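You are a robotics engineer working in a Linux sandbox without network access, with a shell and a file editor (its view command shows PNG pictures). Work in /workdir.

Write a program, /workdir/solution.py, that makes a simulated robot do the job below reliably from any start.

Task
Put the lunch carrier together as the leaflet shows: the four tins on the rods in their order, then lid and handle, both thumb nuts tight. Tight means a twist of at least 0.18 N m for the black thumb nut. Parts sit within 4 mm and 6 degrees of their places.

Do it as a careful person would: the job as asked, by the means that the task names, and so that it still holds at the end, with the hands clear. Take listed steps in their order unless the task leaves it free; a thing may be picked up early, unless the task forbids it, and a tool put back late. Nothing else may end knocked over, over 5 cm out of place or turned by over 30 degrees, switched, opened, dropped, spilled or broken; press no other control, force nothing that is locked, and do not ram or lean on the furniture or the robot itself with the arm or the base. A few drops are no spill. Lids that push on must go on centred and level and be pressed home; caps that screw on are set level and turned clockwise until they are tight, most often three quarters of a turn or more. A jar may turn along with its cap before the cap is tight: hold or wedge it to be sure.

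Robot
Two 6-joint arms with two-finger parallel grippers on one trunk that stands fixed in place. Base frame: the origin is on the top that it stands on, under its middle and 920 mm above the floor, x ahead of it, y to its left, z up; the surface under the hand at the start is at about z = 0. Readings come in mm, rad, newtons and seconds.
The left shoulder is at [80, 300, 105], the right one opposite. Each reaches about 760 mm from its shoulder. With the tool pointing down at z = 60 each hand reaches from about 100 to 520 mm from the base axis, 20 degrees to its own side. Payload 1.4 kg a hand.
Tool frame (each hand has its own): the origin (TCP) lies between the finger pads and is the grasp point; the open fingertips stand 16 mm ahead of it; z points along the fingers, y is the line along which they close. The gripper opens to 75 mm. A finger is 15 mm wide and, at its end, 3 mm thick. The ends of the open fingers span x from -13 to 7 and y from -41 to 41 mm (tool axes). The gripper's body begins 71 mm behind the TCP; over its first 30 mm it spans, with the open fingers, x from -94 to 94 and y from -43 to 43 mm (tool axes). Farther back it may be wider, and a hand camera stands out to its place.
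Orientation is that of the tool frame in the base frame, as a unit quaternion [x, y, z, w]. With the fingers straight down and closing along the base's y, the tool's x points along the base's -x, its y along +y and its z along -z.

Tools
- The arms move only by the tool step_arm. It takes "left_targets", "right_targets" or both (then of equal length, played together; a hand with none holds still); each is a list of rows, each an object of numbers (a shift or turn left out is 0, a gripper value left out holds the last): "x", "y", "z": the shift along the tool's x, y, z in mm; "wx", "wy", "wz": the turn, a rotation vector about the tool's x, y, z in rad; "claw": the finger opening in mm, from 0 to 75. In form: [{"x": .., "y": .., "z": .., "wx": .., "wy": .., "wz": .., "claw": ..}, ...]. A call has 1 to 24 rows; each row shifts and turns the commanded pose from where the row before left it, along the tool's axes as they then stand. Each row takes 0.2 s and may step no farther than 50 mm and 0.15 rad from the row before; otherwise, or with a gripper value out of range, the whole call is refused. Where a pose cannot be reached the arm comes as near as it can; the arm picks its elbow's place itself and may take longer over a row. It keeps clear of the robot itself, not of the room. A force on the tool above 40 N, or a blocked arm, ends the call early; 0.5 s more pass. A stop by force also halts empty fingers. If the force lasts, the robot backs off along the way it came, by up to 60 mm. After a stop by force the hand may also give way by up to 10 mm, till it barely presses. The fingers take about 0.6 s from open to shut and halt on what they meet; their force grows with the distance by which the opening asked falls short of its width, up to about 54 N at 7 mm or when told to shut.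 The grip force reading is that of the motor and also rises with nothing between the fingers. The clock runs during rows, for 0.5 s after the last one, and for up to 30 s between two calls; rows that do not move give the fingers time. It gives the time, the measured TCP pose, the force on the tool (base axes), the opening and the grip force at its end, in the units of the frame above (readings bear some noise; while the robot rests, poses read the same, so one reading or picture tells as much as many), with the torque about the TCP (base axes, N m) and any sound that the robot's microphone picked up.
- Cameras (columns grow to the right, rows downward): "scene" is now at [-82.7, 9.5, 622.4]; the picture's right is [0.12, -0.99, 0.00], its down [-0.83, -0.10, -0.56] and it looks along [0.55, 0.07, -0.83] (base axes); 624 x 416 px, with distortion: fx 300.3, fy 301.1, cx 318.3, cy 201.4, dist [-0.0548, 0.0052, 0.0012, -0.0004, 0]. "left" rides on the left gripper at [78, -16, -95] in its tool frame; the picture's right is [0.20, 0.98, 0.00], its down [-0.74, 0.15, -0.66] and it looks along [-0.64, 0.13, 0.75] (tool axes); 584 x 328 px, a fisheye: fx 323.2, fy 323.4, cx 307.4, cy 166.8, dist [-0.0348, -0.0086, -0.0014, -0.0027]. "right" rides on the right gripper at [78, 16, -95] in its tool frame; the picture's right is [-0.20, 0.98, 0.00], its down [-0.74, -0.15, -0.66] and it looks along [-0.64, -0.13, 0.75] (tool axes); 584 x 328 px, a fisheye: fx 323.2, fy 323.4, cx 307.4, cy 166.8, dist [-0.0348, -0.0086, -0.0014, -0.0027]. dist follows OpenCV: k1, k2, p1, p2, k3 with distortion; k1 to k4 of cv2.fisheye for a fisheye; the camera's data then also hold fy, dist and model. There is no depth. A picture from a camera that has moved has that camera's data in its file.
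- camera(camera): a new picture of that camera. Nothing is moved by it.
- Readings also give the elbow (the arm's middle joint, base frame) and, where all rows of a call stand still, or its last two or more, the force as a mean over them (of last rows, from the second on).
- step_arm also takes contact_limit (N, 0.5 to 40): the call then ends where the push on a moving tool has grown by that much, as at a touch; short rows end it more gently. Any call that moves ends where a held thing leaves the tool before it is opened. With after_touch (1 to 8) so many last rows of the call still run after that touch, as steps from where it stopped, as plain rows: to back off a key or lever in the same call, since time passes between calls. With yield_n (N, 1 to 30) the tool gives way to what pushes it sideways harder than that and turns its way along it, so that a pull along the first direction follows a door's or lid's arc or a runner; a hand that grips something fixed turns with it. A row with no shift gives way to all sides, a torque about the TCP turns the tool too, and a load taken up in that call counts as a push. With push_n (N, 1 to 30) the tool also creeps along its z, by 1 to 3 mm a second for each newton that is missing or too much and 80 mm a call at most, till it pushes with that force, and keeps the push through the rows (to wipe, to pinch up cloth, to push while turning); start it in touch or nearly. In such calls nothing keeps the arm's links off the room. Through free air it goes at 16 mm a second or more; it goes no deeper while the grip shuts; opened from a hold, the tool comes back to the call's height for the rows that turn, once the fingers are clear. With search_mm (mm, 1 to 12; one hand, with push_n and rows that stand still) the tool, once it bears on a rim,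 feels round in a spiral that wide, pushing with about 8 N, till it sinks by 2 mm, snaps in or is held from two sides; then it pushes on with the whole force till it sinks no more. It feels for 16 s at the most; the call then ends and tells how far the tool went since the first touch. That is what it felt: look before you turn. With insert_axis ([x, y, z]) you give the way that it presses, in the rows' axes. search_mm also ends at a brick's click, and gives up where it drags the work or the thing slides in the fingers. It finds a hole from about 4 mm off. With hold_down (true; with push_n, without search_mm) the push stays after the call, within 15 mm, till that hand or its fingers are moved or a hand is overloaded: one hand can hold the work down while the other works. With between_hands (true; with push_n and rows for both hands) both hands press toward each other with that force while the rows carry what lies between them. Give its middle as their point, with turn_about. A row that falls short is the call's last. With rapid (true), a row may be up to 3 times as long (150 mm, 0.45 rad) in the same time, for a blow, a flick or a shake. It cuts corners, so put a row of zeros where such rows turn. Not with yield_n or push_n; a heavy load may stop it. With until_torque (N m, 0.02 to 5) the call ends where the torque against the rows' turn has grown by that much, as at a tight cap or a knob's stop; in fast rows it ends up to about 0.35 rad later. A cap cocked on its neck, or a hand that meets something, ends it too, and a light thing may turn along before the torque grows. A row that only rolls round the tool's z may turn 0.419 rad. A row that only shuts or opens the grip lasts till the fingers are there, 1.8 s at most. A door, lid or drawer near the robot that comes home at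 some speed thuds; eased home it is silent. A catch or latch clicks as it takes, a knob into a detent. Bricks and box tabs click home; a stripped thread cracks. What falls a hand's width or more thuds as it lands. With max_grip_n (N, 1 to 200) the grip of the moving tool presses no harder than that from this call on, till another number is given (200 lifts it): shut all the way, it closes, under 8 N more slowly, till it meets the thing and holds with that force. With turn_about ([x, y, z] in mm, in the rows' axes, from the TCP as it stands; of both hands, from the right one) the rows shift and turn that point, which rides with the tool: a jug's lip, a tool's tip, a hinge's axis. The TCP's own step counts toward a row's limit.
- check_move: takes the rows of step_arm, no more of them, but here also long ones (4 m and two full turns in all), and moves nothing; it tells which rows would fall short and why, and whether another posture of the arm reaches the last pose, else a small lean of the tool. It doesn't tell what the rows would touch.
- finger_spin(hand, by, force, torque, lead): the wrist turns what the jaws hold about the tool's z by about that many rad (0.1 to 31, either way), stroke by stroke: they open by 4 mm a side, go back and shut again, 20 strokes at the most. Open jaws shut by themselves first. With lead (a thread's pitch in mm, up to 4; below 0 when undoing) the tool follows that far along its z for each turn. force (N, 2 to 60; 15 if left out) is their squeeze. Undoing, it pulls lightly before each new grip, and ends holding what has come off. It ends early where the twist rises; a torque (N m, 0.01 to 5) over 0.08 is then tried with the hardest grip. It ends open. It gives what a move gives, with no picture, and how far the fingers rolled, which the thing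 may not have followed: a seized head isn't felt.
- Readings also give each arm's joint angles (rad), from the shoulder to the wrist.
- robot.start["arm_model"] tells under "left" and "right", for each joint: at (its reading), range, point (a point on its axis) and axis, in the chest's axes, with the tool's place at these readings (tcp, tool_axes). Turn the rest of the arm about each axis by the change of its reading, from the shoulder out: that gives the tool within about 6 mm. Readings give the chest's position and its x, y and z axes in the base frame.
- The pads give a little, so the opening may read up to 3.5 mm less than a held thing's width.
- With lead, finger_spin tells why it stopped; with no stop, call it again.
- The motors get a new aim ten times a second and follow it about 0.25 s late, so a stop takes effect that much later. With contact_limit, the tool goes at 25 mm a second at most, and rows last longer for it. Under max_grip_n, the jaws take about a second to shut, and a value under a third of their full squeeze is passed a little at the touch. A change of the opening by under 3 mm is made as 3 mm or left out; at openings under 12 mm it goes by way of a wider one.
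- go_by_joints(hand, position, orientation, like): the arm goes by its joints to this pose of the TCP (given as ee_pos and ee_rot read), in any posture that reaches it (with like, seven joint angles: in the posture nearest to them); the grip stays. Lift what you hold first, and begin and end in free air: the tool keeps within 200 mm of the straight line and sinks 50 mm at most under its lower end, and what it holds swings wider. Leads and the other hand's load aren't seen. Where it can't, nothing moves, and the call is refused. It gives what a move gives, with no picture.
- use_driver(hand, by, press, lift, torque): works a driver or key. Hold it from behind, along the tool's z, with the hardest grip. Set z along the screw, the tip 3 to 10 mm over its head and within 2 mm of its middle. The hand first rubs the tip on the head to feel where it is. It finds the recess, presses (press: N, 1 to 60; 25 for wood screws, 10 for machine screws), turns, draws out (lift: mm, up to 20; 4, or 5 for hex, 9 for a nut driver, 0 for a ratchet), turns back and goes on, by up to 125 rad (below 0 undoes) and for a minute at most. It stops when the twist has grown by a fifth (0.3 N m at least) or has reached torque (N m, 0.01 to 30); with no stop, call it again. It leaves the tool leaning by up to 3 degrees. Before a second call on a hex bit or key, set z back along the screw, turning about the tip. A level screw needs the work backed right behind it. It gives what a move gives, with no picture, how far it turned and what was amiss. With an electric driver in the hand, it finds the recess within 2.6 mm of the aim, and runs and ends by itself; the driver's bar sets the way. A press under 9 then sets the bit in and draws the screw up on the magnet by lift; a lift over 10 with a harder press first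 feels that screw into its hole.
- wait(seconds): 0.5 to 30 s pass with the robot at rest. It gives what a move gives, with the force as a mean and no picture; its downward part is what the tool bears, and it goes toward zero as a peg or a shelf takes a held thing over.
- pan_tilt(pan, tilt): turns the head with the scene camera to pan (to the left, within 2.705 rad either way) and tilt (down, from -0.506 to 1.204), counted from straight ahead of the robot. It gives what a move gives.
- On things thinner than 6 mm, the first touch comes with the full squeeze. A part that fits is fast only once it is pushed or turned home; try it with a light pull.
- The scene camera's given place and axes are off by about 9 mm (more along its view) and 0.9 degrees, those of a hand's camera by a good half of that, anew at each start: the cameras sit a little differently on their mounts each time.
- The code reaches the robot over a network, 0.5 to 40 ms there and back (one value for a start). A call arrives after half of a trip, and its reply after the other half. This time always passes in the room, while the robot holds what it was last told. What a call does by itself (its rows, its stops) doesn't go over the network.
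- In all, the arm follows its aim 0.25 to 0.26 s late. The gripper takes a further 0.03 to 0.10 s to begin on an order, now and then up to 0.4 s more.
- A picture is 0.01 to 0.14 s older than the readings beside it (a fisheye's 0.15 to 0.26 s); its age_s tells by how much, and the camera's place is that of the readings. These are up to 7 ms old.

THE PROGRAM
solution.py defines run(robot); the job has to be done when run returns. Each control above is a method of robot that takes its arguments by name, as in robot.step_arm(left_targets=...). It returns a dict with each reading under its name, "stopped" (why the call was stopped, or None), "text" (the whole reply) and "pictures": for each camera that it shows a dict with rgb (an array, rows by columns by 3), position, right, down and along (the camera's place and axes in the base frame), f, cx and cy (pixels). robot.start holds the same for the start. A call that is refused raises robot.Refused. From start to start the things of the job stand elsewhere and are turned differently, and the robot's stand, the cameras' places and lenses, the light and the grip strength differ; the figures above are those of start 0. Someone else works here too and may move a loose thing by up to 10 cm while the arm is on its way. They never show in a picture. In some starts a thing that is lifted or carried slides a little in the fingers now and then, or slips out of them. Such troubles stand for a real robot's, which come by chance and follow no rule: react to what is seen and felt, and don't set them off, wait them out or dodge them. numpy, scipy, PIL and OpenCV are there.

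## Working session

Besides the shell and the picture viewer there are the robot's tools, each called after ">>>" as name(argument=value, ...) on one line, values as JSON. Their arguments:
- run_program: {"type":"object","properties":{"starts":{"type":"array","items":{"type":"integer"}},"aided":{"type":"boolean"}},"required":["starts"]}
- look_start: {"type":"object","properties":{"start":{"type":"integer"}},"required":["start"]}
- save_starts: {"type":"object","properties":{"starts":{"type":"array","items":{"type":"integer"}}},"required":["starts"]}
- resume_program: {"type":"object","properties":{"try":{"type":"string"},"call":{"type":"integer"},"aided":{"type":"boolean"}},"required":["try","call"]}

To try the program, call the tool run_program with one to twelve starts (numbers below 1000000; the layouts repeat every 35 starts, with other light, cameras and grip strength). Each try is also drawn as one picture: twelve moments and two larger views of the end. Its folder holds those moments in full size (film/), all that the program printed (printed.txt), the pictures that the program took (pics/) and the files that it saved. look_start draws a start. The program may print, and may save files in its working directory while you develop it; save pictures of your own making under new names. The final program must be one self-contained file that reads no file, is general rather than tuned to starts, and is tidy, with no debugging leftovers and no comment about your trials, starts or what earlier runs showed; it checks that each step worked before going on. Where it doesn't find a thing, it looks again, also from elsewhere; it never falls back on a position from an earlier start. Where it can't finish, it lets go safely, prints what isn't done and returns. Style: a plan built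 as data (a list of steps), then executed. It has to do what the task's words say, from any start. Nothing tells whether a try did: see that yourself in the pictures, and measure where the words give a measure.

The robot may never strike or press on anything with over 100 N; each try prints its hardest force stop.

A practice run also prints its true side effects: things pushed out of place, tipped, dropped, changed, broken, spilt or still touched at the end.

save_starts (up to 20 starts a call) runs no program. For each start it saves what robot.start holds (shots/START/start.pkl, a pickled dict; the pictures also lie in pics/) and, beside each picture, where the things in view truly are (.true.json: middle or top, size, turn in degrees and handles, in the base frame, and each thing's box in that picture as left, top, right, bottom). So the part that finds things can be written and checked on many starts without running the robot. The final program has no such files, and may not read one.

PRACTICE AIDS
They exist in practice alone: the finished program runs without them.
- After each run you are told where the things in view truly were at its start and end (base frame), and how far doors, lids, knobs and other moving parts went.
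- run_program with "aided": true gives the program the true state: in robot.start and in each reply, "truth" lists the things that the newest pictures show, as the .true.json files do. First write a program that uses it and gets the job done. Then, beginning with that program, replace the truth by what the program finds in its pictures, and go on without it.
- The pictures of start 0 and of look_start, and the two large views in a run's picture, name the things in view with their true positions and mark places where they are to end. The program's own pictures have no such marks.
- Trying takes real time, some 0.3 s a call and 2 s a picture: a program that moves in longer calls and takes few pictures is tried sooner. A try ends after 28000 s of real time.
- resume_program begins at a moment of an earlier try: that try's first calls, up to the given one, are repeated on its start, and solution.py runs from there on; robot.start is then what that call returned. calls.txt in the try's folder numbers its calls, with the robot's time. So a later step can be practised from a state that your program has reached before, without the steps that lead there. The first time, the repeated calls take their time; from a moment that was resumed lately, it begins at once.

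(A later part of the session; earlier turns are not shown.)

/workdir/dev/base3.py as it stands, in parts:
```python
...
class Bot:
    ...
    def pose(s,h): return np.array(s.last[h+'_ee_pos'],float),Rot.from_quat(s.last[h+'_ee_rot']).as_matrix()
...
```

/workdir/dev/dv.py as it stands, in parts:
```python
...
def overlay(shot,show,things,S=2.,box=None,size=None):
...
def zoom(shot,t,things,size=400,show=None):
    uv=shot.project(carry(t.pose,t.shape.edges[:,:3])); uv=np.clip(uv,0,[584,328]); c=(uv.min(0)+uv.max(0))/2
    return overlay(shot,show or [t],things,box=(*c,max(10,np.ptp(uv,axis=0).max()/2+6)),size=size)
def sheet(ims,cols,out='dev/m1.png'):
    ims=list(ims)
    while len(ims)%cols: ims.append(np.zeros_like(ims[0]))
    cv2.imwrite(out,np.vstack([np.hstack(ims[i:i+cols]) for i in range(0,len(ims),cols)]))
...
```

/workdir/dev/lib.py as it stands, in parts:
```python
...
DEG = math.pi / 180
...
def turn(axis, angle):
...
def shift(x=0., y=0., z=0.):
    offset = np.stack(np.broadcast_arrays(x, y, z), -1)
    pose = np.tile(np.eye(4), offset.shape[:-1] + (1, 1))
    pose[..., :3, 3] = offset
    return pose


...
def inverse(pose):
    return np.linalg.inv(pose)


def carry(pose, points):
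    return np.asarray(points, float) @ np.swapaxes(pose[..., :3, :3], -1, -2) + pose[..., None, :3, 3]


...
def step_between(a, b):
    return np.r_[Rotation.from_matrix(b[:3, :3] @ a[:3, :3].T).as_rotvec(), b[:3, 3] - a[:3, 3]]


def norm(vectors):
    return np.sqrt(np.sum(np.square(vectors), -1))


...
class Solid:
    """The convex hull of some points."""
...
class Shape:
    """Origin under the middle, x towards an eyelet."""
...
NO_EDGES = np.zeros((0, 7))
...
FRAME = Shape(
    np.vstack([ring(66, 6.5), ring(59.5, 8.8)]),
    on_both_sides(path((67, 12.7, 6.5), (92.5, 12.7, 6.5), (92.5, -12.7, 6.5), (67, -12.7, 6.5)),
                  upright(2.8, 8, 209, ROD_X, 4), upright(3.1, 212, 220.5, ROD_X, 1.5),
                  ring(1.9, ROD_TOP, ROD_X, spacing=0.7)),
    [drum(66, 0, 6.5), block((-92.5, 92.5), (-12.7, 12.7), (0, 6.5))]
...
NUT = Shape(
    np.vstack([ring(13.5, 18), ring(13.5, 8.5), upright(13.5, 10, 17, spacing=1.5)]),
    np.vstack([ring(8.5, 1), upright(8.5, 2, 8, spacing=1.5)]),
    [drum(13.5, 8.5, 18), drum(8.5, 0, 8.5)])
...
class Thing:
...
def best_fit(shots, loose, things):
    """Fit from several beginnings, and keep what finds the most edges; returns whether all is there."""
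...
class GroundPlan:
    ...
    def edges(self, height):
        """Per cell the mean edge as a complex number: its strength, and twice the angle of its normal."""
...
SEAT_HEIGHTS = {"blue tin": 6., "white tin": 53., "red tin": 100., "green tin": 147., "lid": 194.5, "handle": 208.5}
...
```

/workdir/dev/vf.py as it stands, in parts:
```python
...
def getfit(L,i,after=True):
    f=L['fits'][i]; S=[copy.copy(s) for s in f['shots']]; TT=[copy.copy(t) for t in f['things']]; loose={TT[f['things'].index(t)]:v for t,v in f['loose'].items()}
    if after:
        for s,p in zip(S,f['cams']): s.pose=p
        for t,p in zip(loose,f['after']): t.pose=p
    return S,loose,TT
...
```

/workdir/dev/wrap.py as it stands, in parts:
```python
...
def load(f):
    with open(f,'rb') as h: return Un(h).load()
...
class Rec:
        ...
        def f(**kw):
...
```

```bash
cd /workdir; cat dev/wrap.py dev/nutexp.py dev/build.py dev/pr.sh; cat dev/rf.py dev/rf2.py dev/vf.py
```

```text
import sys, os, pickle, time, traceback, copy, json
sys.path.insert(0,'/workdir/dev')
import lib
from lib import *
np.set_printoptions(precision=2,suppress=True,linewidth=200)
def ps(T): return '(%.1f %.1f %.1f yaw %.2f tilt %.2f)'%(*T[:3,3],yaw_of(T)/DEG,tilt_of(T)/DEG)
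SHAPES={n:getattr(lib,n) for n in ('TIN','FRAME','LID','HANDLE','NUT','TRAY','UNSEEN')}
class Pk(pickle.Pickler):
    def persistent_id(s,o):
        for n,v in SHAPES.items():
            if o is v: return n
        if isinstance(o,Rec): return 'ROBOT'
class Un(pickle.Unpickler):
    def persistent_load(s,n): return SHAPES.get(n)
def off(t,F):
    p=carry(inverse(F.pose)@t.pose,t.shape.holes); return (p-np.sign(p[:,:1])*[80,0,0]-[0,0,222]).ravel()
def dump(o,f):
    with open(f,'wb') as h: Pk(h).dump(o)
def load(f):
    with open(f,'rb') as h: return Un(h).load()
def extra(r): return [l for l in r['text'].split('\n') if not l.startswith(('left_','right_','chest','head','time','left joints','right joints'))]
class Rec:
    def __init__(s,robot,n=0): s.r=robot; s.start=robot.start; s.Refused=robot.Refused; s.n=n; s.log=[]; s.cell=None; s.truth={}; s.nuts={}; s.last=robot.start; s.fits=[]; s.t0=time.time()
    def __getattr__(s,name):
        if name.startswith('__'): raise AttributeError(name)
        def f(**kw):
            r=getattr(s.r,name)(**kw); s.n+=1
            for t in r.get('truth') or []:
                s.truth[t['name']]=t
                if 'nut' in t['name'] and t['centre'][2]>200:
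                    k=[k for k,o in s.nuts.items() if norm(np.subtract(o['centre'],t['centre']))<60]; s.nuts[k[0] if k else len(s.nuts)]=t
            if 'left_ee_pos' in r:
                s.last=r
                if [l for l in extra(r) if not l.startswith('stops so far')]: print('   [%d]'%s.n,extra(r))
            st={h.name:(h.aim.copy(),h.wanted.copy(),h.heading.copy(),h.lead(h.wanted),h.held and h.held.name) for h in s.cell.hands} if s.cell else None
            s.log.append((s.n,name,{k:(len(v) if k.endswith('targets') else v) for k,v in kw.items()},{k:v for k,v in r.items() if k not in('pictures','text')},st)); return r
        return f
    def ck(s,tag=''):
        for h in s.cell.hands:
            if h.last_shot: h.last_shot.kept_gradients=None
        dump(s.cell,f'ck_{s.n}.pkl'); print('== checkpoint',s.n,tag,'t=%.0f real=%.0f'%(s.last['time_s'],time.time()-s.t0))
def begin(robot,resume=None):
    R=Rec(robot)
    if resume: R.n=resume[1]; cell=load('/workdir/runs/%s/ck_%d.pkl'%resume); cell.robot=R
    else: cell=Cell(R)
    R.cell=cell; fit0=lib.best_fit
    def fit(shots,loose,things,*a,**kw):
        b=copy.copy(things); S=[copy.copy(x) for x in shots]; TT=[copy.copy(t) for t in things]; P=[t.pose for t in loose]
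        for x in S: x.kept_gradients=None
        ok=fit0(shots,loose,things,*a,**kw)
        R.fits.append(dict(n=R.n,shots=S,things=TT,loose={TT[things.index(t)]:v for t,v in loose.items()},args=a,kw=kw,after=[t.pose for t in loose],cams=[x.pose for x in shots],support=[t.support for t in loose]))
        for t,p in zip(loose,P): d=step_between(p,t.pose); print('   fit#%d [%d] %s %s moved'%(len(R.fits)-1,R.n,t.name,ps(t.pose)),(d[:3]/DEG).round(1),d[3:].round(1),'sup %.2f %.2f %.2f'%(*t.support,t.seen),'' if ok else 'NO',off(t,cell.frame).round(1) if len(loose)>1 and t.shape is not FRAME else '')
        return ok
    lib.best_fit=fit
    return R,cell
def finish(R): dump(dict(log=R.log,fits=R.fits),'log.pkl'); print(' '*2100)
def named(cell,n): return [t for t in cell.things if t.name==n][0]
def state(R,h,tag=''): print('  ',tag,'[%d]'%R.n,'miss',step_between(h.meant(),h.where())*[1/DEG,1/DEG,1/DEG,1,1,1],'F',R.last[h.name+'_force'],'T',R.last[h.name+'_torque'],'open',h.opening)
def main(robot,body,resume=None):
    R,cell=begin(robot,resume)
    try: body(R,cell)
    except Exception: traceback.print_exc(file=sys.stdout)
    finish(R)
def tru(R,tag='',what=('nut',),cam='scene'):
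    r=R.camera(camera=cam)
    print('  T',tag,[(t['name'][-5:],t['centre'],t['yaw'],t['tilt']) for t in r.get('truth') or [] if any(w in t['name'] for w in what)])
from wrap import *
import re
def start_no(): 
    m=re.findall(r'start(\d+)',os.getcwd()); return int(m[-1]) if m else 0
def hook(R):
    sw,rg,st=lib.swing,lib.regrip,lib.stroke
    def truth(): return ' '.join('(%.0f %.0f %.0f y%.0f t%.0f)'%(*t['centre'],t['yaw'],t['tilt']) for t in sorted(R.nuts.values(),key=lambda t:-t['centre'][1]))
    def swing(cell,T,ends,pace,pull=0.,**o):
        r=sw(cell,T,ends,pace,pull,**o)
        if pace!=26: print('    [%d]'%R.n,' | '.join('%s a%.1f/%.0f Tz%.2f o%.1f F%s m%s'%(t.hand.name[0],t.turned(t.hand.where())/DEG,e/DEG,t.twist(),t.hand.opening,t.hand.force.round().astype(int),(t.hand.where()-t.hand.meant())[:3,3].round(1)) for t,e in zip(T,ends)),r or '')
        return r
    def regrip(cell,T):
        rg(cell,T)
        print('  G [%d]'%R.n,' | '.join('%s a%.1f z%.2f b%.1f off%s o%.1f Tz%.2f'%(t.hand.name[0],t.turned(t.hand.where())/DEG,t.nut.pose[2,3],t.beyond,(t.nut.pose-t.home)[:2,3].round(1),t.hand.opening,t.twist()) for t in T),'TRUE',truth())
    def stroke(cell,T):
        cell.T=T
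        if min(t.nut.pose[2,3] for t in T)<NUT_SEAT+1.2: R.ck('stroke')
        r=st(cell,T); return r
    gt=lib.go_to_nuts
    def go(cell):
        T=gt(cell); print('turners',[(t.hand.name,round(t.tilt/DEG),round(t.first/DEG),round(t.width/DEG)) for t in T]); return T
    lib.swing,lib.regrip,lib.stroke,lib.go_to_nuts=swing,regrip,stroke,go
import glob,sys
parts=sorted(glob.glob('/workdir/src/[0-9]*.py'))
s=''.join(open(p).read() for p in parts)
open('/workdir/dev/lib.py','w').write(s)
if len(sys.argv)>1:
    open('/workdir/solution.py','w').write(s+''.join('\n\n'+open(f).read() for f in sys.argv[1:] if f!='final'))
for r in ${@:-$(ls -d /workdir/runs/* | tail -1)}; do echo "## $r"; cut -c1-230 $r/printed.txt | grep -v '^ *$' | tr -s ' '; done
# re-fit logged fits: rf.py run [filter]
from vf import *
from dv import zoom
ims=[]
for a in sys.argv[1:]:
    run,idx=a.split(':'); L=load(f'runs/{run}/log.pkl')
    if idx in('nut','all','gauge'): I=[i for i,f in enumerate(L['fits']) if idx=='all' or (idx=='gauge' and len(f['loose'])>1) or (idx=='nut' and any(t.shape is NUT for t in f['loose']))]
    else: I=list(map(int,idx.split(',')))
    T=0; n=0
    for i in I:
        f=L['fits'][i]; S,loose,TT=getfit(L,i,False); P=[t.pose for t in loose]; t0=time.process_time(); ok=best_fit(S,loose,TT); T+=time.process_time()-t0
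        for t,p,q,sup in zip(loose,P,f['after'],f['support']):
            d=step_between(q,t.pose)
            if norm(d[3:])>1.5 or (t.shape is not NUT and norm(d[:3])>1.5*DEG) or not ok or idx[0].isdigit():
                print(run,i,t.name,'from prior',step_between(p,t.pose)[3:].round(1),'from old',(d[:3]/DEG).round(1),d[3:].round(1),'sup %.2f %.2f -> %.2f %.2f seen %.2f'%(*sup,*t.support,t.seen),'' if ok else 'NO'); ims.append(zoom(S[-1],t,TT,200))
    print(run,len(I),'fits, cpu %.2f each'%(T/len(I)))
if ims: sheet(ims[:48],8)
# robustness of nut fits to a wrong prior
from vf import *
from dv import zoom
rng=np.random.default_rng(0); ims=[]
for run in sys.argv[1:]:
    L=load(f'runs/{run}/log.pkl'); I=[i for i,f in enumerate(L['fits']) if any(t.shape is NUT for t in f['loose']) and len(f['loose'])==1 and len(f['shots'])==1]
    res=[]; pal=[]
    for i in I[::3]:
        S,loose,TT=getfit(L,i,False); t=list(loose)[0]; ok=best_fit(S,loose,TT)
        if not ok: res.append('x'); continue
        ref=inverse(S[0].pose)@t.pose; pal.append(paleness(S[0],t,shift()[None])[0]); rp=t.pose
        S,loose,TT=getfit(L,i,False); t=list(loose)[0]; a=rng.uniform(0,7); d=shift(13*np.cos(a),13*np.sin(a),rng.normal(0,2))
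        t.pose=d@rp
        if rp[2,3]>200:
            for o in TT:
                if o is not t and norm((o.pose-rp)[:2,3])<170 and o.shape is not TRAY: o.pose=d@o.pose
        ok=best_fit(S,loose,TT); e=norm((inverse(S[0].pose)@t.pose-ref)[:3,3])
        res.append('.' if ok and e<3 else 'n' if not ok else 'W%d'%e)
        if ok and e>=3: ims.append(zoom(S[0],t,TT,200))
    print(run,''.join(res),np.percentile(pal,[0,50,90,100]).round(2))
if ims: sheet(ims[:40],8)
# view fits: vf.py run idx[,idx...] [size]
import sys; sys.path.insert(0,'/workdir/dev')
from wrap import *
from dv import overlay,sheet
def getfit(L,i,after=True):
    f=L['fits'][i]; S=[copy.copy(s) for s in f['shots']]; TT=[copy.copy(t) for t in f['things']]; loose={TT[f['things'].index(t)]:v for t,v in f['loose'].items()}
    if after:
        for s,p in zip(S,f['cams']): s.pose=p
        for t,p in zip(loose,f['after']): t.pose=p
    return S,loose,TT
if __name__=='__main__':
    ims=[]
    for a in sys.argv[1:]:
        run,idx=a.split(':'); L=load(f'runs/{run}/log.pkl')
        for i in idx.split(','):
            S,loose,TT=getfit(L,int(i)); ims+=[overlay(s,loose,TT,1.6) for s in S]
    sheet(ims,2)
```

```bash
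cd /workdir; cat dev/cl.py dev/dry.py dev/dry2.py dev/tw.py; ls runs/024_start0 | head -30; free -m; df -h . | tail -1
```

```text
# cl.py run first last hand : call log
from wrap import *
run,a,b,hn=sys.argv[1],int(sys.argv[2]),int(sys.argv[3]),sys.argv[4]
import glob,re
d='/workdir/runs/'+run
L=load(d+'/log.pkl')['log']
cks=sorted(int(re.findall(r'ck_(\d+)',f)[0]) for f in glob.glob(d+'/ck_*.pkl'))
cell=load(d+'/ck_%d.pkl'%cks[-1]); h=[x for x in cell.hands if x.name[0]==hn][0]
for i,(n,name,kw,r,st) in enumerate(L):
    if a<=n<=b:
        if name=='camera':
            tt=[(t['name'][-5:],t['centre'],t['yaw'],t['tilt']) for t in r.get('truth') or [] if any(w in t['name'] for w in sys.argv[5:])]
            print(n,'cam',kw['camera'][0],str(tt).replace('.0','') if tt else ''); continue
        if not any(k.startswith(h.name) for k in kw): continue
        now=h.tool(h.true(h.reading(r))); w=h.tool(h.true(st[h.name][1]))
        print(n,kw.get(h.name+'_targets'),'at',now[:3,3].round(1),'az %.0f'%(math.atan2(now[1,2],now[0,2])/DEG),'miss',(now-w)[:3,3].round(1),'F',np.round(r[h.name+'_force']).astype(int),'Tz',r[h.name+'_torque'][2],'o',r[h.name+'_opening'],(r['stopped'] or '')[:30])
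# kinematic dry run over the layouts
import os,time,traceback
from world import *
import lib
NAMES=dict(blue='blue tin',white='white tin',red='red tin',green='green tin')
W={TIN:4,LID:20,HANDLE:19,NUT:26,FRAME:5.5}
class Stat: rows=0; calls=0; pics=0; log=[]
def call(self,rows,**o):
    Stat.calls+=1; Stat.rows+=len(list(rows.values())[0])
    for h in self.hands:
        h.now=h.wanted
        h.opening=h.claw if h.claw>0 else (W[h.held.shape] if h.held else h.opening)
        if h.held: h.held.pose=h.where()@inverse(h.grip)
    return dict(stopped=None,text='')
def snap(self,hand):
    Stat.pics+=1
    hand.last_shot=Shot(hand,{e:(e.now,e.opening) for e in self.hands},D.start['pictures'][hand.name]); return hand.last_shot
def bf(shots,loose,things,*a):
    for t in loose: t.support=(1,1)
    return True
def sd(cell,hand,pose):
    cell.slide(hand,shift(z=-2)@pose@hand.grip,GENTLE); hand.held.pose=pose; lib.let_go(cell,hand)
def ct(cell,hand,side,places,first,width,aside):
    Stat.log.append('w%d'%(width/DEG+.5))
    at=lambda gap,az=first: on_rod(cell.frame.pose,side,ROD_TOP+gap,az)@hand.grip
    cell.slide(hand,at(-3),3); cell.drive({hand:hand.solve(at(-3,first-np.linspace(0,width,12)))},10); return True
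pa=lib.put_aside; pk=lib.take
def put(cell,hand,place): Stat.log.append('aside'); pa(cell,hand,place)
def tk(cell,hand,thing,grip):
    Stat.log.append(thing.name[:2]+':'+hand.name[0]); ch=lib.check_hold; lib.check_hold=lambda h:None; pk(cell,hand,thing,grip); lib.check_hold=ch; hand.opening=W[thing.shape]
Cell.call=call; Cell.snap=snap; lib.best_fit=bf; lib.set_down=sd; lib.catch_thread=ct; lib.put_aside=put; lib.take=tk; Hand.learn=lambda s,x:None
lib.look_again=lambda cell:[park(cell,h) for h in cell.hands]
r0=Room.route
def route(self,a,b,ch):
    t=time.time(); w,m=r0(self,a,b,ch)
    if m<17 or time.time()-t>8: Stat.log.append('[m%d %ds %s]'%(m,time.time()-t,traceback.extract_stack()[-3].name))
    return w,m
Room.route=route
def dry(s):
    cell,N=world(s); Stat.rows=Stat.calls=Stat.pics=0; Stat.log=[]; t0=time.time()
    for t in cell.things: t.name=NAMES.get(t.name,t.name)
    cell.frame=N['frame']
    for h in cell.hands: h.claw=h.opening=20; snap(cell,h)
    try:
        Stat.log.append('R%d'%round(nut_room(cell,cell.frame.pose)/DEG)); set_up_frame(cell); Stat.log.append('R%d y%d'%(round(nut_room(cell,cell.frame.pose)/DEG),yaw_of(cell.frame.pose)/DEG%180))
        if os.environ.get('ONLY'): raise Trouble('')
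        for n,z in (('blue tin',6),('white tin',53),('red tin',100),('green tin',147),('lid',194.5),('handle',208.5)): put_on_rods(cell,n); cell.follow_frame()
        for side in(-1,1): start_nut(cell,side)
        T=go_to_nuts(cell); Stat.log+=['%s t%d %d'%(t.hand.name[0],t.tilt/DEG+.5,round(t.first/DEG)) for t in T]+['W%d'%(T[0].width/DEG+.5)]
    except Trouble as e: Stat.log.append('FAIL '+str(e)+' '+'>'.join(f.name for f in traceback.extract_tb(e.__traceback__)[1:]))
    print(s,cell.frame.pose[:2,3].round().astype(int),' '.join(Stat.log),'| %ds robot %d pics %ds cpu'%(Stat.rows*.2+Stat.calls*.5,Stat.pics,time.time()-t0),flush=True)
if __name__=='__main__':
    for s in sys.argv[1:]: dry(int(s))
from dry import *
import nutexp
s=int(sys.argv[1]); cell,N=world(s)
for t in cell.things: t.name=NAMES.get(t.name,t.name)
cell.frame=N['frame']
for h in cell.hands: h.claw=h.opening=20; snap(cell,h)
for n,z in SEAT_HEIGHTS.items(): cell.seats[cell.named(n)]=shift(z=z)
cell.follow_frame()
for side,nut in zip((-1,1),[t for t in cell.things if t.shape is NUT]): nut.pose=on_rod(cell.frame.pose,side,219); note_nut_on_rod(cell,nut)
c0=Cell.call
def call(self,rows,**o):
    r=c0(self,rows,**o)
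    for h in self.hands:
        if h.claw==0: h.opening=25
        n=nut_on(self,h.side); h.torque=np.array([0,0,0.1+(n.pose[2,3]<214.5+0.3*h.side)*0.5]); h.force=np.zeros(3)
    return r
Cell.call=call
class R: n=0; nuts={}; ck=staticmethod(lambda t:None)
nutexp.hook(R); lib.tighten_nuts(cell); lib.clear_hands(cell); print(Stat.log,Stat.calls,Stat.pics)
import sys,re; sys.path.insert(0,'/workdir/dev')
from wrap import *
run=sys.argv[1]; L={e[0]:e for e in load('runs/%s/log.pkl'%run)['log']}
txt=open('runs/%s/printed.txt'%run,errors='ignore').read()
rows=[]; prev=None
for l in txt.split('\n'):
    m=re.match(r'  G \[(\d+)\].*TRUE (.*)',l)
    if m:
        T=[list(map(float,re.findall(r'-?\d+',x))) for x in re.findall(r'\(.*?\)',m[2])]; T=[t for t in T if t[2]<232]
        T=sorted(T,key=lambda t:-t[1]); yaw=math.degrees(math.atan2(T[0][1]-T[1][1],T[0][0]-T[1][0]))
        rel=np.array([T[0][3]-yaw,T[1][3]-yaw]); 
        if rows: rows[-1][0]+=' d(rel) %s dyaw %.0f'%((-wrapped(rel-prev[0],360)).round(),yaw-prev[1])
        prev=rel,yaw; rows.append(['%s z %d %d'%(m[1],T[0][2],T[1][2]),[],[],min(T[0][2],T[1][2])])
    m=re.match(r'    \[(\d+)\] (.*)',l)
    if m and rows:
        r=L[int(m[1])][3]
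        for part in m[2].split(' | '):
            h={'l':'left','r':'right'}[part[0]]; a=float(re.search(r'a(-?[\d.]+)',part)[1])
            z=Rotation.from_quat(r[h+'_ee_rot']).as_matrix()[:,2]
            rows[-1][1+(h=='right')].append('%d:%d'%(round(a),round(100*(r[h+'_torque'][2]+np.cross(-0.004*z,r[h+'_force'])[2]))))
k=0
for r in rows:
    if r[3]<=223 and k<int(sys.argv[2]): k+=1; print(r[0],'\n    L',' '.join(r[1]),'\n    R',' '.join(r[2]))
calls.txt
ck_1097.pkl
ck_1104.pkl
ck_1111.pkl
ck_1123.pkl
ck_1135.pkl
ck_1147.pkl
ck_1159.pkl
ck_1171.pkl
ck_1183.pkl
ck_1195.pkl
ck_1207.pkl
ck_1220.pkl
ck_1233.pkl
ck_1246.pkl
ck_1365.pkl
ck_1379.pkl
ck_1393.pkl
ck_1407.pkl
ck_1421.pkl
ck_1435.pkl
ck_1563.pkl
ck_1574.pkl
ck_1587.pkl
ck_1600.pkl
ck_1613.pkl
ck_1625.pkl
ck_1637.pkl
ck_1649.pkl
ck_1660.pkl
               total        used        free      shared  buff/cache   available
Mem:            3984         294        3775          13          78        3690
Swap:              0           0           0
/dev/vda        252G  8.1G   74G  10% /
```

```bash
cd /workdir; export OMP_NUM_THREADS=1; for r in 024_start17 024_start19 024_start31; do echo "## $r"; grep variant runs/$r/printed.txt; python3 dev/tw.py $r 14 | cut -c1-170; done
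```

```text
## 024_start17
variant 200 0.6 4
1416 z 223 223 d(rel) [79. 79.] dyaw 0 
    L 39:15 79:11 
    R 39:9 79:11
1423 z 223 223 d(rel) [79. 78.] dyaw 0 
    L 8:10 16:10 25:13 34:1 43:9 52:12 61:14 70:13 79:8 
    R 8:7 17:5 26:13 35:4 44:4 52:8 61:3 71:3 80:14
1437 z 223 223 d(rel) [82. 80.] dyaw 0 
    L 8:15 17:11 26:13 35:13 44:7 52:11 62:8 71:15 80:2 
    R 8:11 17:13 26:9 35:10 44:4 52:10 62:9 71:12 79:7
1451 z 223 223 d(rel) [78. 79.] dyaw -0 
    L 8:7 16:14 25:15 34:16 43:15 53:15 62:15 71:15 79:3 
    R 8:2 18:8 26:10 35:13 44:11 53:14 61:15 71:16 80:14
1465 z 223 223 d(rel) [78. 77.] dyaw -1 
    L 8:17 17:18 25:20 34:12 43:26 52:24 61:19 70:22 79:13 
    R 8:20 17:19 26:21 35:18 44:20 52:22 62:23 70:28 80:22
1479 z 222 222 d(rel) [76. 74.] dyaw -2 
    L 8:33 17:26 26:25 34:24 43:45 51:44 60:47 70:51 78:47 
    R 8:31 16:33 24:30 33:32 42:36 52:37 60:38 70:48 79:46
1520 z 222 222 d(rel) [42.  8.] dyaw -11 
    L 8:30 17:32 25:60 34:50 42:45 51:48 60:57 69:88 
    R 5:26 13:46 20:66
1560 z 222 222 d(rel) [-0. 10.] dyaw -13 
    L 28:36 63:54 
    R 23:69
1595 z 222 222 d(rel) [ 1. 13.] dyaw -10 
    L 8:52 18:46 28:51 38:53 49:31 
    R 6:38 15:42 24:51
1632 z 222 222 d(rel) [-0. 11.] dyaw -6 
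    L 8:76 
    R 7:53 15:59 23:92
1669 z 222 222 
    L 7:79 
    R 7:42 14:75
## 024_start19
variant 40 0.5 8
1458 z 224 223 d(rel) [40. 42.] dyaw 0 
    L 10:15 19:11 29:12 39:12 
    R 11:12 22:13 31:11 41:13
1467 z 223 223 d(rel) [41. 42.] dyaw -0 
    L 9:14 19:17 29:15 39:12 
    R 11:11 22:9 32:11 41:9
1476 z 223 223 d(rel) [40. 41.] dyaw -0 
    L 10:9 19:10 29:12 40:9 
    R 12:6 22:4 32:0 41:9
1485 z 223 223 d(rel) [39. 42.] dyaw -0 
    L 10:16 19:11 29:14 39:9 
    R 11:5 21:10 31:12 41:7
1494 z 223 223 d(rel) [40. 40.] dyaw 0 
    L 9:13 20:17 29:13 39:15 
    R 11:8 22:12 32:10 41:12
1503 z 223 223 d(rel) [37. 41.] dyaw -0 
    L 10:10 20:8 29:9 39:11 
    R 11:12 21:12 31:6 41:8
1537 z 223 223 d(rel) [55. 56.] dyaw -0 
    L 9:16 18:17 27:14 36:16 46:11 55:19 
    R 9:8 18:11 27:14 36:9 46:13 55:12
1548 z 223 223 d(rel) [54. 54.] dyaw -1 
    L 9:18 18:20 27:21 36:22 45:16 55:15 
    R 8:19 17:16 27:19 36:22 45:25 54:19
1559 z 223 222 d(rel) [45. 46.] dyaw -0 
    L 8:27 17:28 26:25 36:28 45:24 55:22 
    R 8:16 17:27 27:28 36:27 46:33 54:21
1570 z 222 222 d(rel) [51. 42.] dyaw -2 
    L 8:34 17:34 26:36 35:37 44:29 54:27 
    R 8:16 17:23 26:28 35:38 45:38 54:37
1581 z 222 222 d(rel) [31. 20.] dyaw -1 
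    L 7:36 16:34 25:32 35:17 44:26 53:38 
    R 7:32 16:23 25:28 35:49 44:56
1593 z 222 222 d(rel) [28. 11.] dyaw -0 
    L 7:43 17:38 26:34 35:33 44:45 53:41 
    R 7:17 16:45 26:41 35:39 44:27 54:42
1604 z 222 222 d(rel) [9. 2.] dyaw -3 
    L 7:43 17:20 24:44 33:52 
    R 7:35 16:27 25:40 34:46 43:31 52:32
1616 z 222 222 
    L 7:54 
    R 5:53
## 024_start31
variant 40 0.5 8
819 z 224 223 d(rel) [78. 85.] dyaw 4 
    L 36:14 75:9 
    R 35:11 74:10
826 z 223 223 d(rel) [63. 74.] dyaw -0 
    L 36:13 74:10 
    R 36:9 73:12
833 z 223 223 d(rel) [57. 71.] dyaw -2 
    L 7:8 16:10 26:14 35:11 44:18 54:14 64:13 74:9 
    R 9:12 18:15 27:14 36:10 46:13 55:11 64:15 73:16
846 z 223 223 d(rel) [72. 74.] dyaw 1 
    L 8:10 17:12 26:13 36:17 45:12 55:13 64:14 74:6 
    R 8:16 18:14 27:17 36:14 45:16 55:14 64:16 74:19
859 z 223 222 d(rel) [74. 72.] dyaw -1 
    L 8:12 17:16 26:14 35:17 45:20 54:21 64:20 74:12 
    R 8:21 18:16 27:21 36:19 46:18 54:21 64:23 73:25
872 z 223 222 d(rel) [69. 59.] dyaw -1 
    L 8:16 18:16 26:20 35:25 45:26 54:24 64:24 74:17 
    R 8:23 16:32 26:38 35:34 45:29 54:34 64:26 73:30
885 z 223 222 d(rel) [66.  4.] dyaw 1 
    L 7:24 17:21 26:28 35:20 45:20 54:31 64:19 74:13 
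    R 8:23 16:51
899 z 222 222 d(rel) [62.  7.] dyaw -1 
    L 8:38 16:42 26:41 35:40 44:47 54:32 64:32 74:20 
    R 7:43 16:47 24:59
938 z 222 222 d(rel) [6. 6.] dyaw -7 
    L 7:41 16:27 24:42 32:53 
    R 6:30 15:30 24:43 31:50
976 z 222 222 d(rel) [-1.  0.] dyaw -10 
    L 8:49 16:55 
    R 6:44 12:44
1012 z 222 222 d(rel) [0. 6.] dyaw -5 
    L 8:56 
    R 6:43 15:44 25:48 34:24 42:39
1023 z 222 222 d(rel) [-0.  5.] dyaw -0 
    L 8:53 
    R 7:28 15:41 24:46 33:33 43:37
1034 z 222 222 d(rel) [1. 2.] dyaw -1 
    L 8:86 
    R 6:24 16:41 24:56
1072 z 222 222 d(rel) [-1.  1.] dyaw -4 
    L 9:58 
    R 8:27 18:26 28:48
```

```bash
cd /workdir; export OMP_NUM_THREADS=1; cat dev/dv.py; cat dev/ed.py; cat > dev/rf3.py <<'EOF'
# carrier-as-one fit on logged looks at nuts on rods
from vf import *
from dv import zoom
rng=np.random.default_rng(0); ims=[]
def build(TT,nut):
    F=[t for t in TT if t.shape is FRAME][0]
    seats={F:shift()}
    for t in TT:
        s=inverse(F.pose)@t.pose
        if t.name in SEAT_HEIGHTS: seats[t]=shift(z=SEAT_HEIGHTS[t.name])
        if t.shape is NUT and s[2,3]>200: seats[t]=shift(80*np.sign(s[0,3]),0,s[2,3])
    E=np.vstack([np.c_[carry(s,t.shape.edges[:,:3]),t.shape.edges[:,3:]] for t,s in seats.items()])
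    sol=[Solid(carry(s,x.points)) for t,s in seats.items() for x in t.shape.solids]
    return Thing('carrier',Shape(E,NO_EDGES,sol),F.pose),seats[nut]
SP=np.r_[[0.3*DEG]*2,0.06,5,5,1.5]
if __name__=='__main__':
  for run in sys.argv[2:]:
    L=load(f'runs/{run}/log.pkl'); I=[i for i,f in enumerate(L['fits']) if any(t.shape is NUT and t.pose[2,3]>200 for t in f['loose']) and len(f['loose'])==1 and len(f['shots'])==1]
    res=[]; seen=[]; D=[]; t0=time.process_time()
    for i in I[::int(sys.argv[1])]:
        S,loose,TT=getfit(L,i,False); t=list(loose)[0]; f=L['fits'][i]; old=inverse(f['cams'][0])@f['after'][0]; cam=S[0].pose
        C,seat=build(TT,t); ok=best_fit(S,{C:SP},[C]); seen.append(C.seen)
        if not ok: res.append('x'); ims.append(zoom(S[0],C,[C],200)); continue
        ref=inverse(S[0].pose)@C.pose@seat; rp=C.pose; D.append((cam@(ref-old))[:3,3])
        S,loose,TT=getfit(L,i,False); a=rng.uniform(0,7); C.pose=shift(13*np.cos(a),13*np.sin(a),rng.normal(0,1.5))@rp@turn(Z,rng.normal(0,3*DEG))
        ok=best_fit(S,{C:SP},[C]); e=norm((inverse(S[0].pose)@C.pose@seat-ref)[:3,3])
        res.append('.' if ok and e<3 else 'n' if not ok else 'W%d'%e)
    print(run,''.join(res),'seen',np.percentile(seen,[0,10,50,90]).round(2),'d',np.percentile(norm(np.array(D)),[50,75,90,100]).round(1),'mean',np.median(D,0).round(1),'cpu %.1f'%((time.process_time()-t0)/2/len(seen)),flush=True)
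  if ims: sheet(ims[:40],8)
EOF
python3 dev/build.py; (timeout 550 python3 dev/rf3.py 5 024_start0 024_start17 024_start19 & timeout 550 python3 dev/rf3.py 5 024_start26 024_start31 024_start20; wait)
```

```text
from lib import *
import lib, pickle, time, sys, json, glob
np.set_printoptions(precision=2,suppress=True,linewidth=200)
def mkshot(arms,l):
    a=arms[l['cam']]; hands=[]
    for b in arms.values(): hands+=hand_solids(b.tool(b.true(b.reading(l['last']))),l['last'][b.name+'_opening'])
    s=Shot(a,a.reading(l['last']),hands,l['pictures'][a.name]); s.log=l; return s
def getarms(run):
    arms={'left':Arm('left'),'right':Arm('right')}
    for a,f in zip(arms.values(),pickle.load(open(f'dev/flaws_{run}.pkl','rb'))): a.flaws=f
    return arms
def tpose(t): return standing(*t['centre'][:2],t['foot_top_z'][0],t['yaw']*DEG)
def overlay(shot,show,things,S=2.,box=None,size=None):
    im=shot.rgb[:,:,::-1]
    if box is None: M=np.array([[S,0,(S-1)/2],[0,S,(S-1)/2]]); size=(int(584*S),int(328*S))
    else: S=size/(2*box[2]); M=np.array([[S,0,-S*(box[0]-box[2])],[0,S,-S*(box[1]-box[2])]]); size=(size,size)
    im=cv2.warpAffine(np.ascontiguousarray(im),M,size,flags=cv2.INTER_CUBIC)
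    for t in show:
        i,P,uv,n=seen_edges(shot,t,things)
        for u in uv@M[:,:2].T+M[:,2]: cv2.circle(im,tuple(np.round(u*16).astype(int)),16,(0,255,255),-1,cv2.LINE_AA,4)
    return im
def zoom(shot,t,things,size=400,show=None):
    uv=shot.project(carry(t.pose,t.shape.edges[:,:3])); uv=np.clip(uv,0,[584,328]); c=(uv.min(0)+uv.max(0))/2
    return overlay(shot,show or [t],things,box=(*c,max(10,np.ptp(uv,axis=0).max()/2+6)),size=size)
def sheet(ims,cols,out='dev/m1.png'):
    ims=list(ims)
    while len(ims)%cols: ims.append(np.zeros_like(ims[0]))
    cv2.imwrite(out,np.vstack([np.hstack(ims[i:i+cols]) for i in range(0,len(ims),cols)]))
def ps(T): return '(%.1f %.1f %.1f yaw %.2f tilt %.2f)'%(*T[:3,3],yaw_of(T)/DEG,tilt_of(T)/DEG)
def load9(run):
    log,S,T=pickle.load(open(f'runs/{run}/log.pkl','rb'))
    hands={n:Hand(n,log[0][3]) for n in ('left','right')}; shots=[]; cams=[i for i,l in enumerate(log) if l[1]=='camera']
    for i,(n,read,rgb,f,m,b) in zip(cams,S):
        r=log[i-1][3]; shots.append(Shot(hands[n],{h:(h.reading(r),r[h.name+'_opening']) for h in hands.values()},dict(rgb=rgb,f=f[0],fy=f[1],cx=m[0],cy=m[1],dist=b[:4][::-1])))
    return list(hands.values()),shots,log
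def truths(log):
    T={}
    for l in log:
        for t in l[3].get('truth') or []:
            if t['name'].split()[-1] in ('tin','frame','lid','handle','nut','tray'): T[t['name'],(round(t['centre'][0]),) if 'nut' in t['name'] else 0]=t
    return list(T.values())
def plot(x,ys,title='',size=(300,260),line=False,xl=None,yl=None):
    im=np.full((size[1],size[0],3),255,np.uint8); x=np.asarray(x,float); ys=np.atleast_2d(np.asarray(ys,float))
    xl=xl or (x.min(),x.max()); yl=yl or (np.nanmin(ys),np.nanmax(ys)); f=lambda a,b:(int(35+(a-xl[0])/(xl[1]-xl[0]+1e-9)*(size[0]-45)),int(size[1]-20-(b-yl[0])/(yl[1]-yl[0]+1e-9)*(size[1]-40)))
    cv2.line(im,f(xl[0],0),f(xl[1],0),(200,200,200)); cv2.line(im,f(0,yl[0]),f(0,yl[1]),(200,200,200))
    for y,c in zip(ys,[(200,0,0),(0,150,0),(0,0,220),(0,150,200),(150,0,150),(0,0,0)]):
        P=[f(a,b) for a,b in zip(x,y)]
        for p in P: cv2.circle(im,p,2,c,-1)
        if line: cv2.polylines(im,[np.array(P)],False,c)
    for t,p in ((title,(60,12)),('%.2f'%yl[1],(0,24)),('%.2f'%yl[0],(0,size[1]-20)),('%.2f'%xl[0],(30,size[1]-5)),('%.2f'%xl[1],(size[0]-45,size[1]-5))): cv2.putText(im,t,p,0,.4,(0,0,0))
    return im
def sub(f,a,b,n=1):
    f='/workdir/'+f; s=open(f).read(); assert s.count(a)>=1,(f,a); open(f,'w').write(s.replace(a,b) if n==0 else s.replace(a,b,n))
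def cut(f,a,b,new):
    f='/workdir/'+f; s=open(f).read(); i=s.index(a); j=s.index(b,i) if b else len(s); open(f,'w').write(s[:i]+new+s[j:])
024_start26 .......n.nW12x.... seen [0.26 0.38 0.4  0.47] d [3.2 4.7 6.4 6.9] mean [0.4 1.4 0.1] cpu 0.4
024_start0 ...W3...n.....nW7x.n.x.W3W3x.... seen [0.19 0.36 0.42 0.47] d [3.2 4.3 5.  8.8] mean [ 1.4  0.2 -0.3] cpu 0.4
024_start31 .n.n.n....n.nnW3.n...n seen [0.36 0.38 0.44 0.52] d [1.4 2.3 2.7 4.5] mean [-0.  -0.2 -0.5] cpu 0.4
024_start17 .n.n.n.n...n.n... seen [0.34 0.36 0.44 0.51] d [0.8 2.1 3.6 9.8] mean [0.3 0.  0.3] cpu 0.4
024_start20 W3..n.W9n.nn..n.nn.n.n.. seen [0.35 0.39 0.43 0.49] d [1.6 2.4 2.9 8.1] mean [-0.3 -0.7 -0.6] cpu 0.3
024_start19 .nW3W6W5n...W4.W4....W17n...n.n. seen [0.38 0.4  0.41 0.44] d [ 2.6  4.9  6.7 10.2] mean [ 0.3  0.4 -0.1] cpu 0.4
```

```bash
cd /workdir; export OMP_NUM_THREADS=1; cat > dev/t43.py <<'EOF'
from rf3 import *
ims=[]
for run,ks in (('024_start0',(20,21)),('024_start26',(10,11)),('024_start19',(30,31))):
    L=load(f'runs/{run}/log.pkl'); I=[i for i,f in enumerate(L['fits']) if any(t.shape is NUT and t.pose[2,3]>200 for t in f['loose']) and len(f['loose'])==1 and len(f['shots'])==1]
    for k in ks:
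        i=I[k]; S,loose,TT=getfit(L,i,False); t=list(loose)[0]; f=L['fits'][i]; old=inverse(f['cams'][0])@f['after'][0]; cam=S[0].pose
        C,seat=build(TT,t); p=C.pose; ok=best_fit(S,{C:SP},[C]); ref=inverse(S[0].pose)@C.pose@seat
        print(run,i,ok,round(C.seen,2),'moved',step_between(p,C.pose)*[57,57,57,1,1,1],'nut diff',(cam@(ref-old))[:3,3])
        ims.append(overlay(S[0],[C],[C],1.6))
sheet(ims,2)
EOF
python3 dev/t43.py
```

```text
024_start0 124 True 0.45 moved [ 0.17  0.27 -0.98  0.71 -0.32 -0.33] nut diff [3.71 0.13 0.15]
024_start0 125 True 0.41 moved [ 0.06 -0.24 -0.35  3.28  0.84 -0.38] nut diff [ 0.33  0.6  -0.36]
024_start26 73 True 0.41 moved [ 0.05 -0.06 -1.49  1.21 -0.7  -0.48] nut diff [ 4.58  1.01 -0.07]
024_start26 74 True 0.37 moved [ 0.13  0.04 -1.3   1.03 -4.31 -0.6 ] nut diff [-0.25 -3.59  1.57]
024_start19 157 True 0.41 moved [ 0.28  0.04 -0.93  1.49 -0.11 -0.49] nut diff [ 1.62  0.08 -0.09]
024_start19 158 True 0.41 moved [ 0.05  0.19 -0.29  1.5  -2.24 -0.38] nut diff [0.18 0.39 0.05]
```

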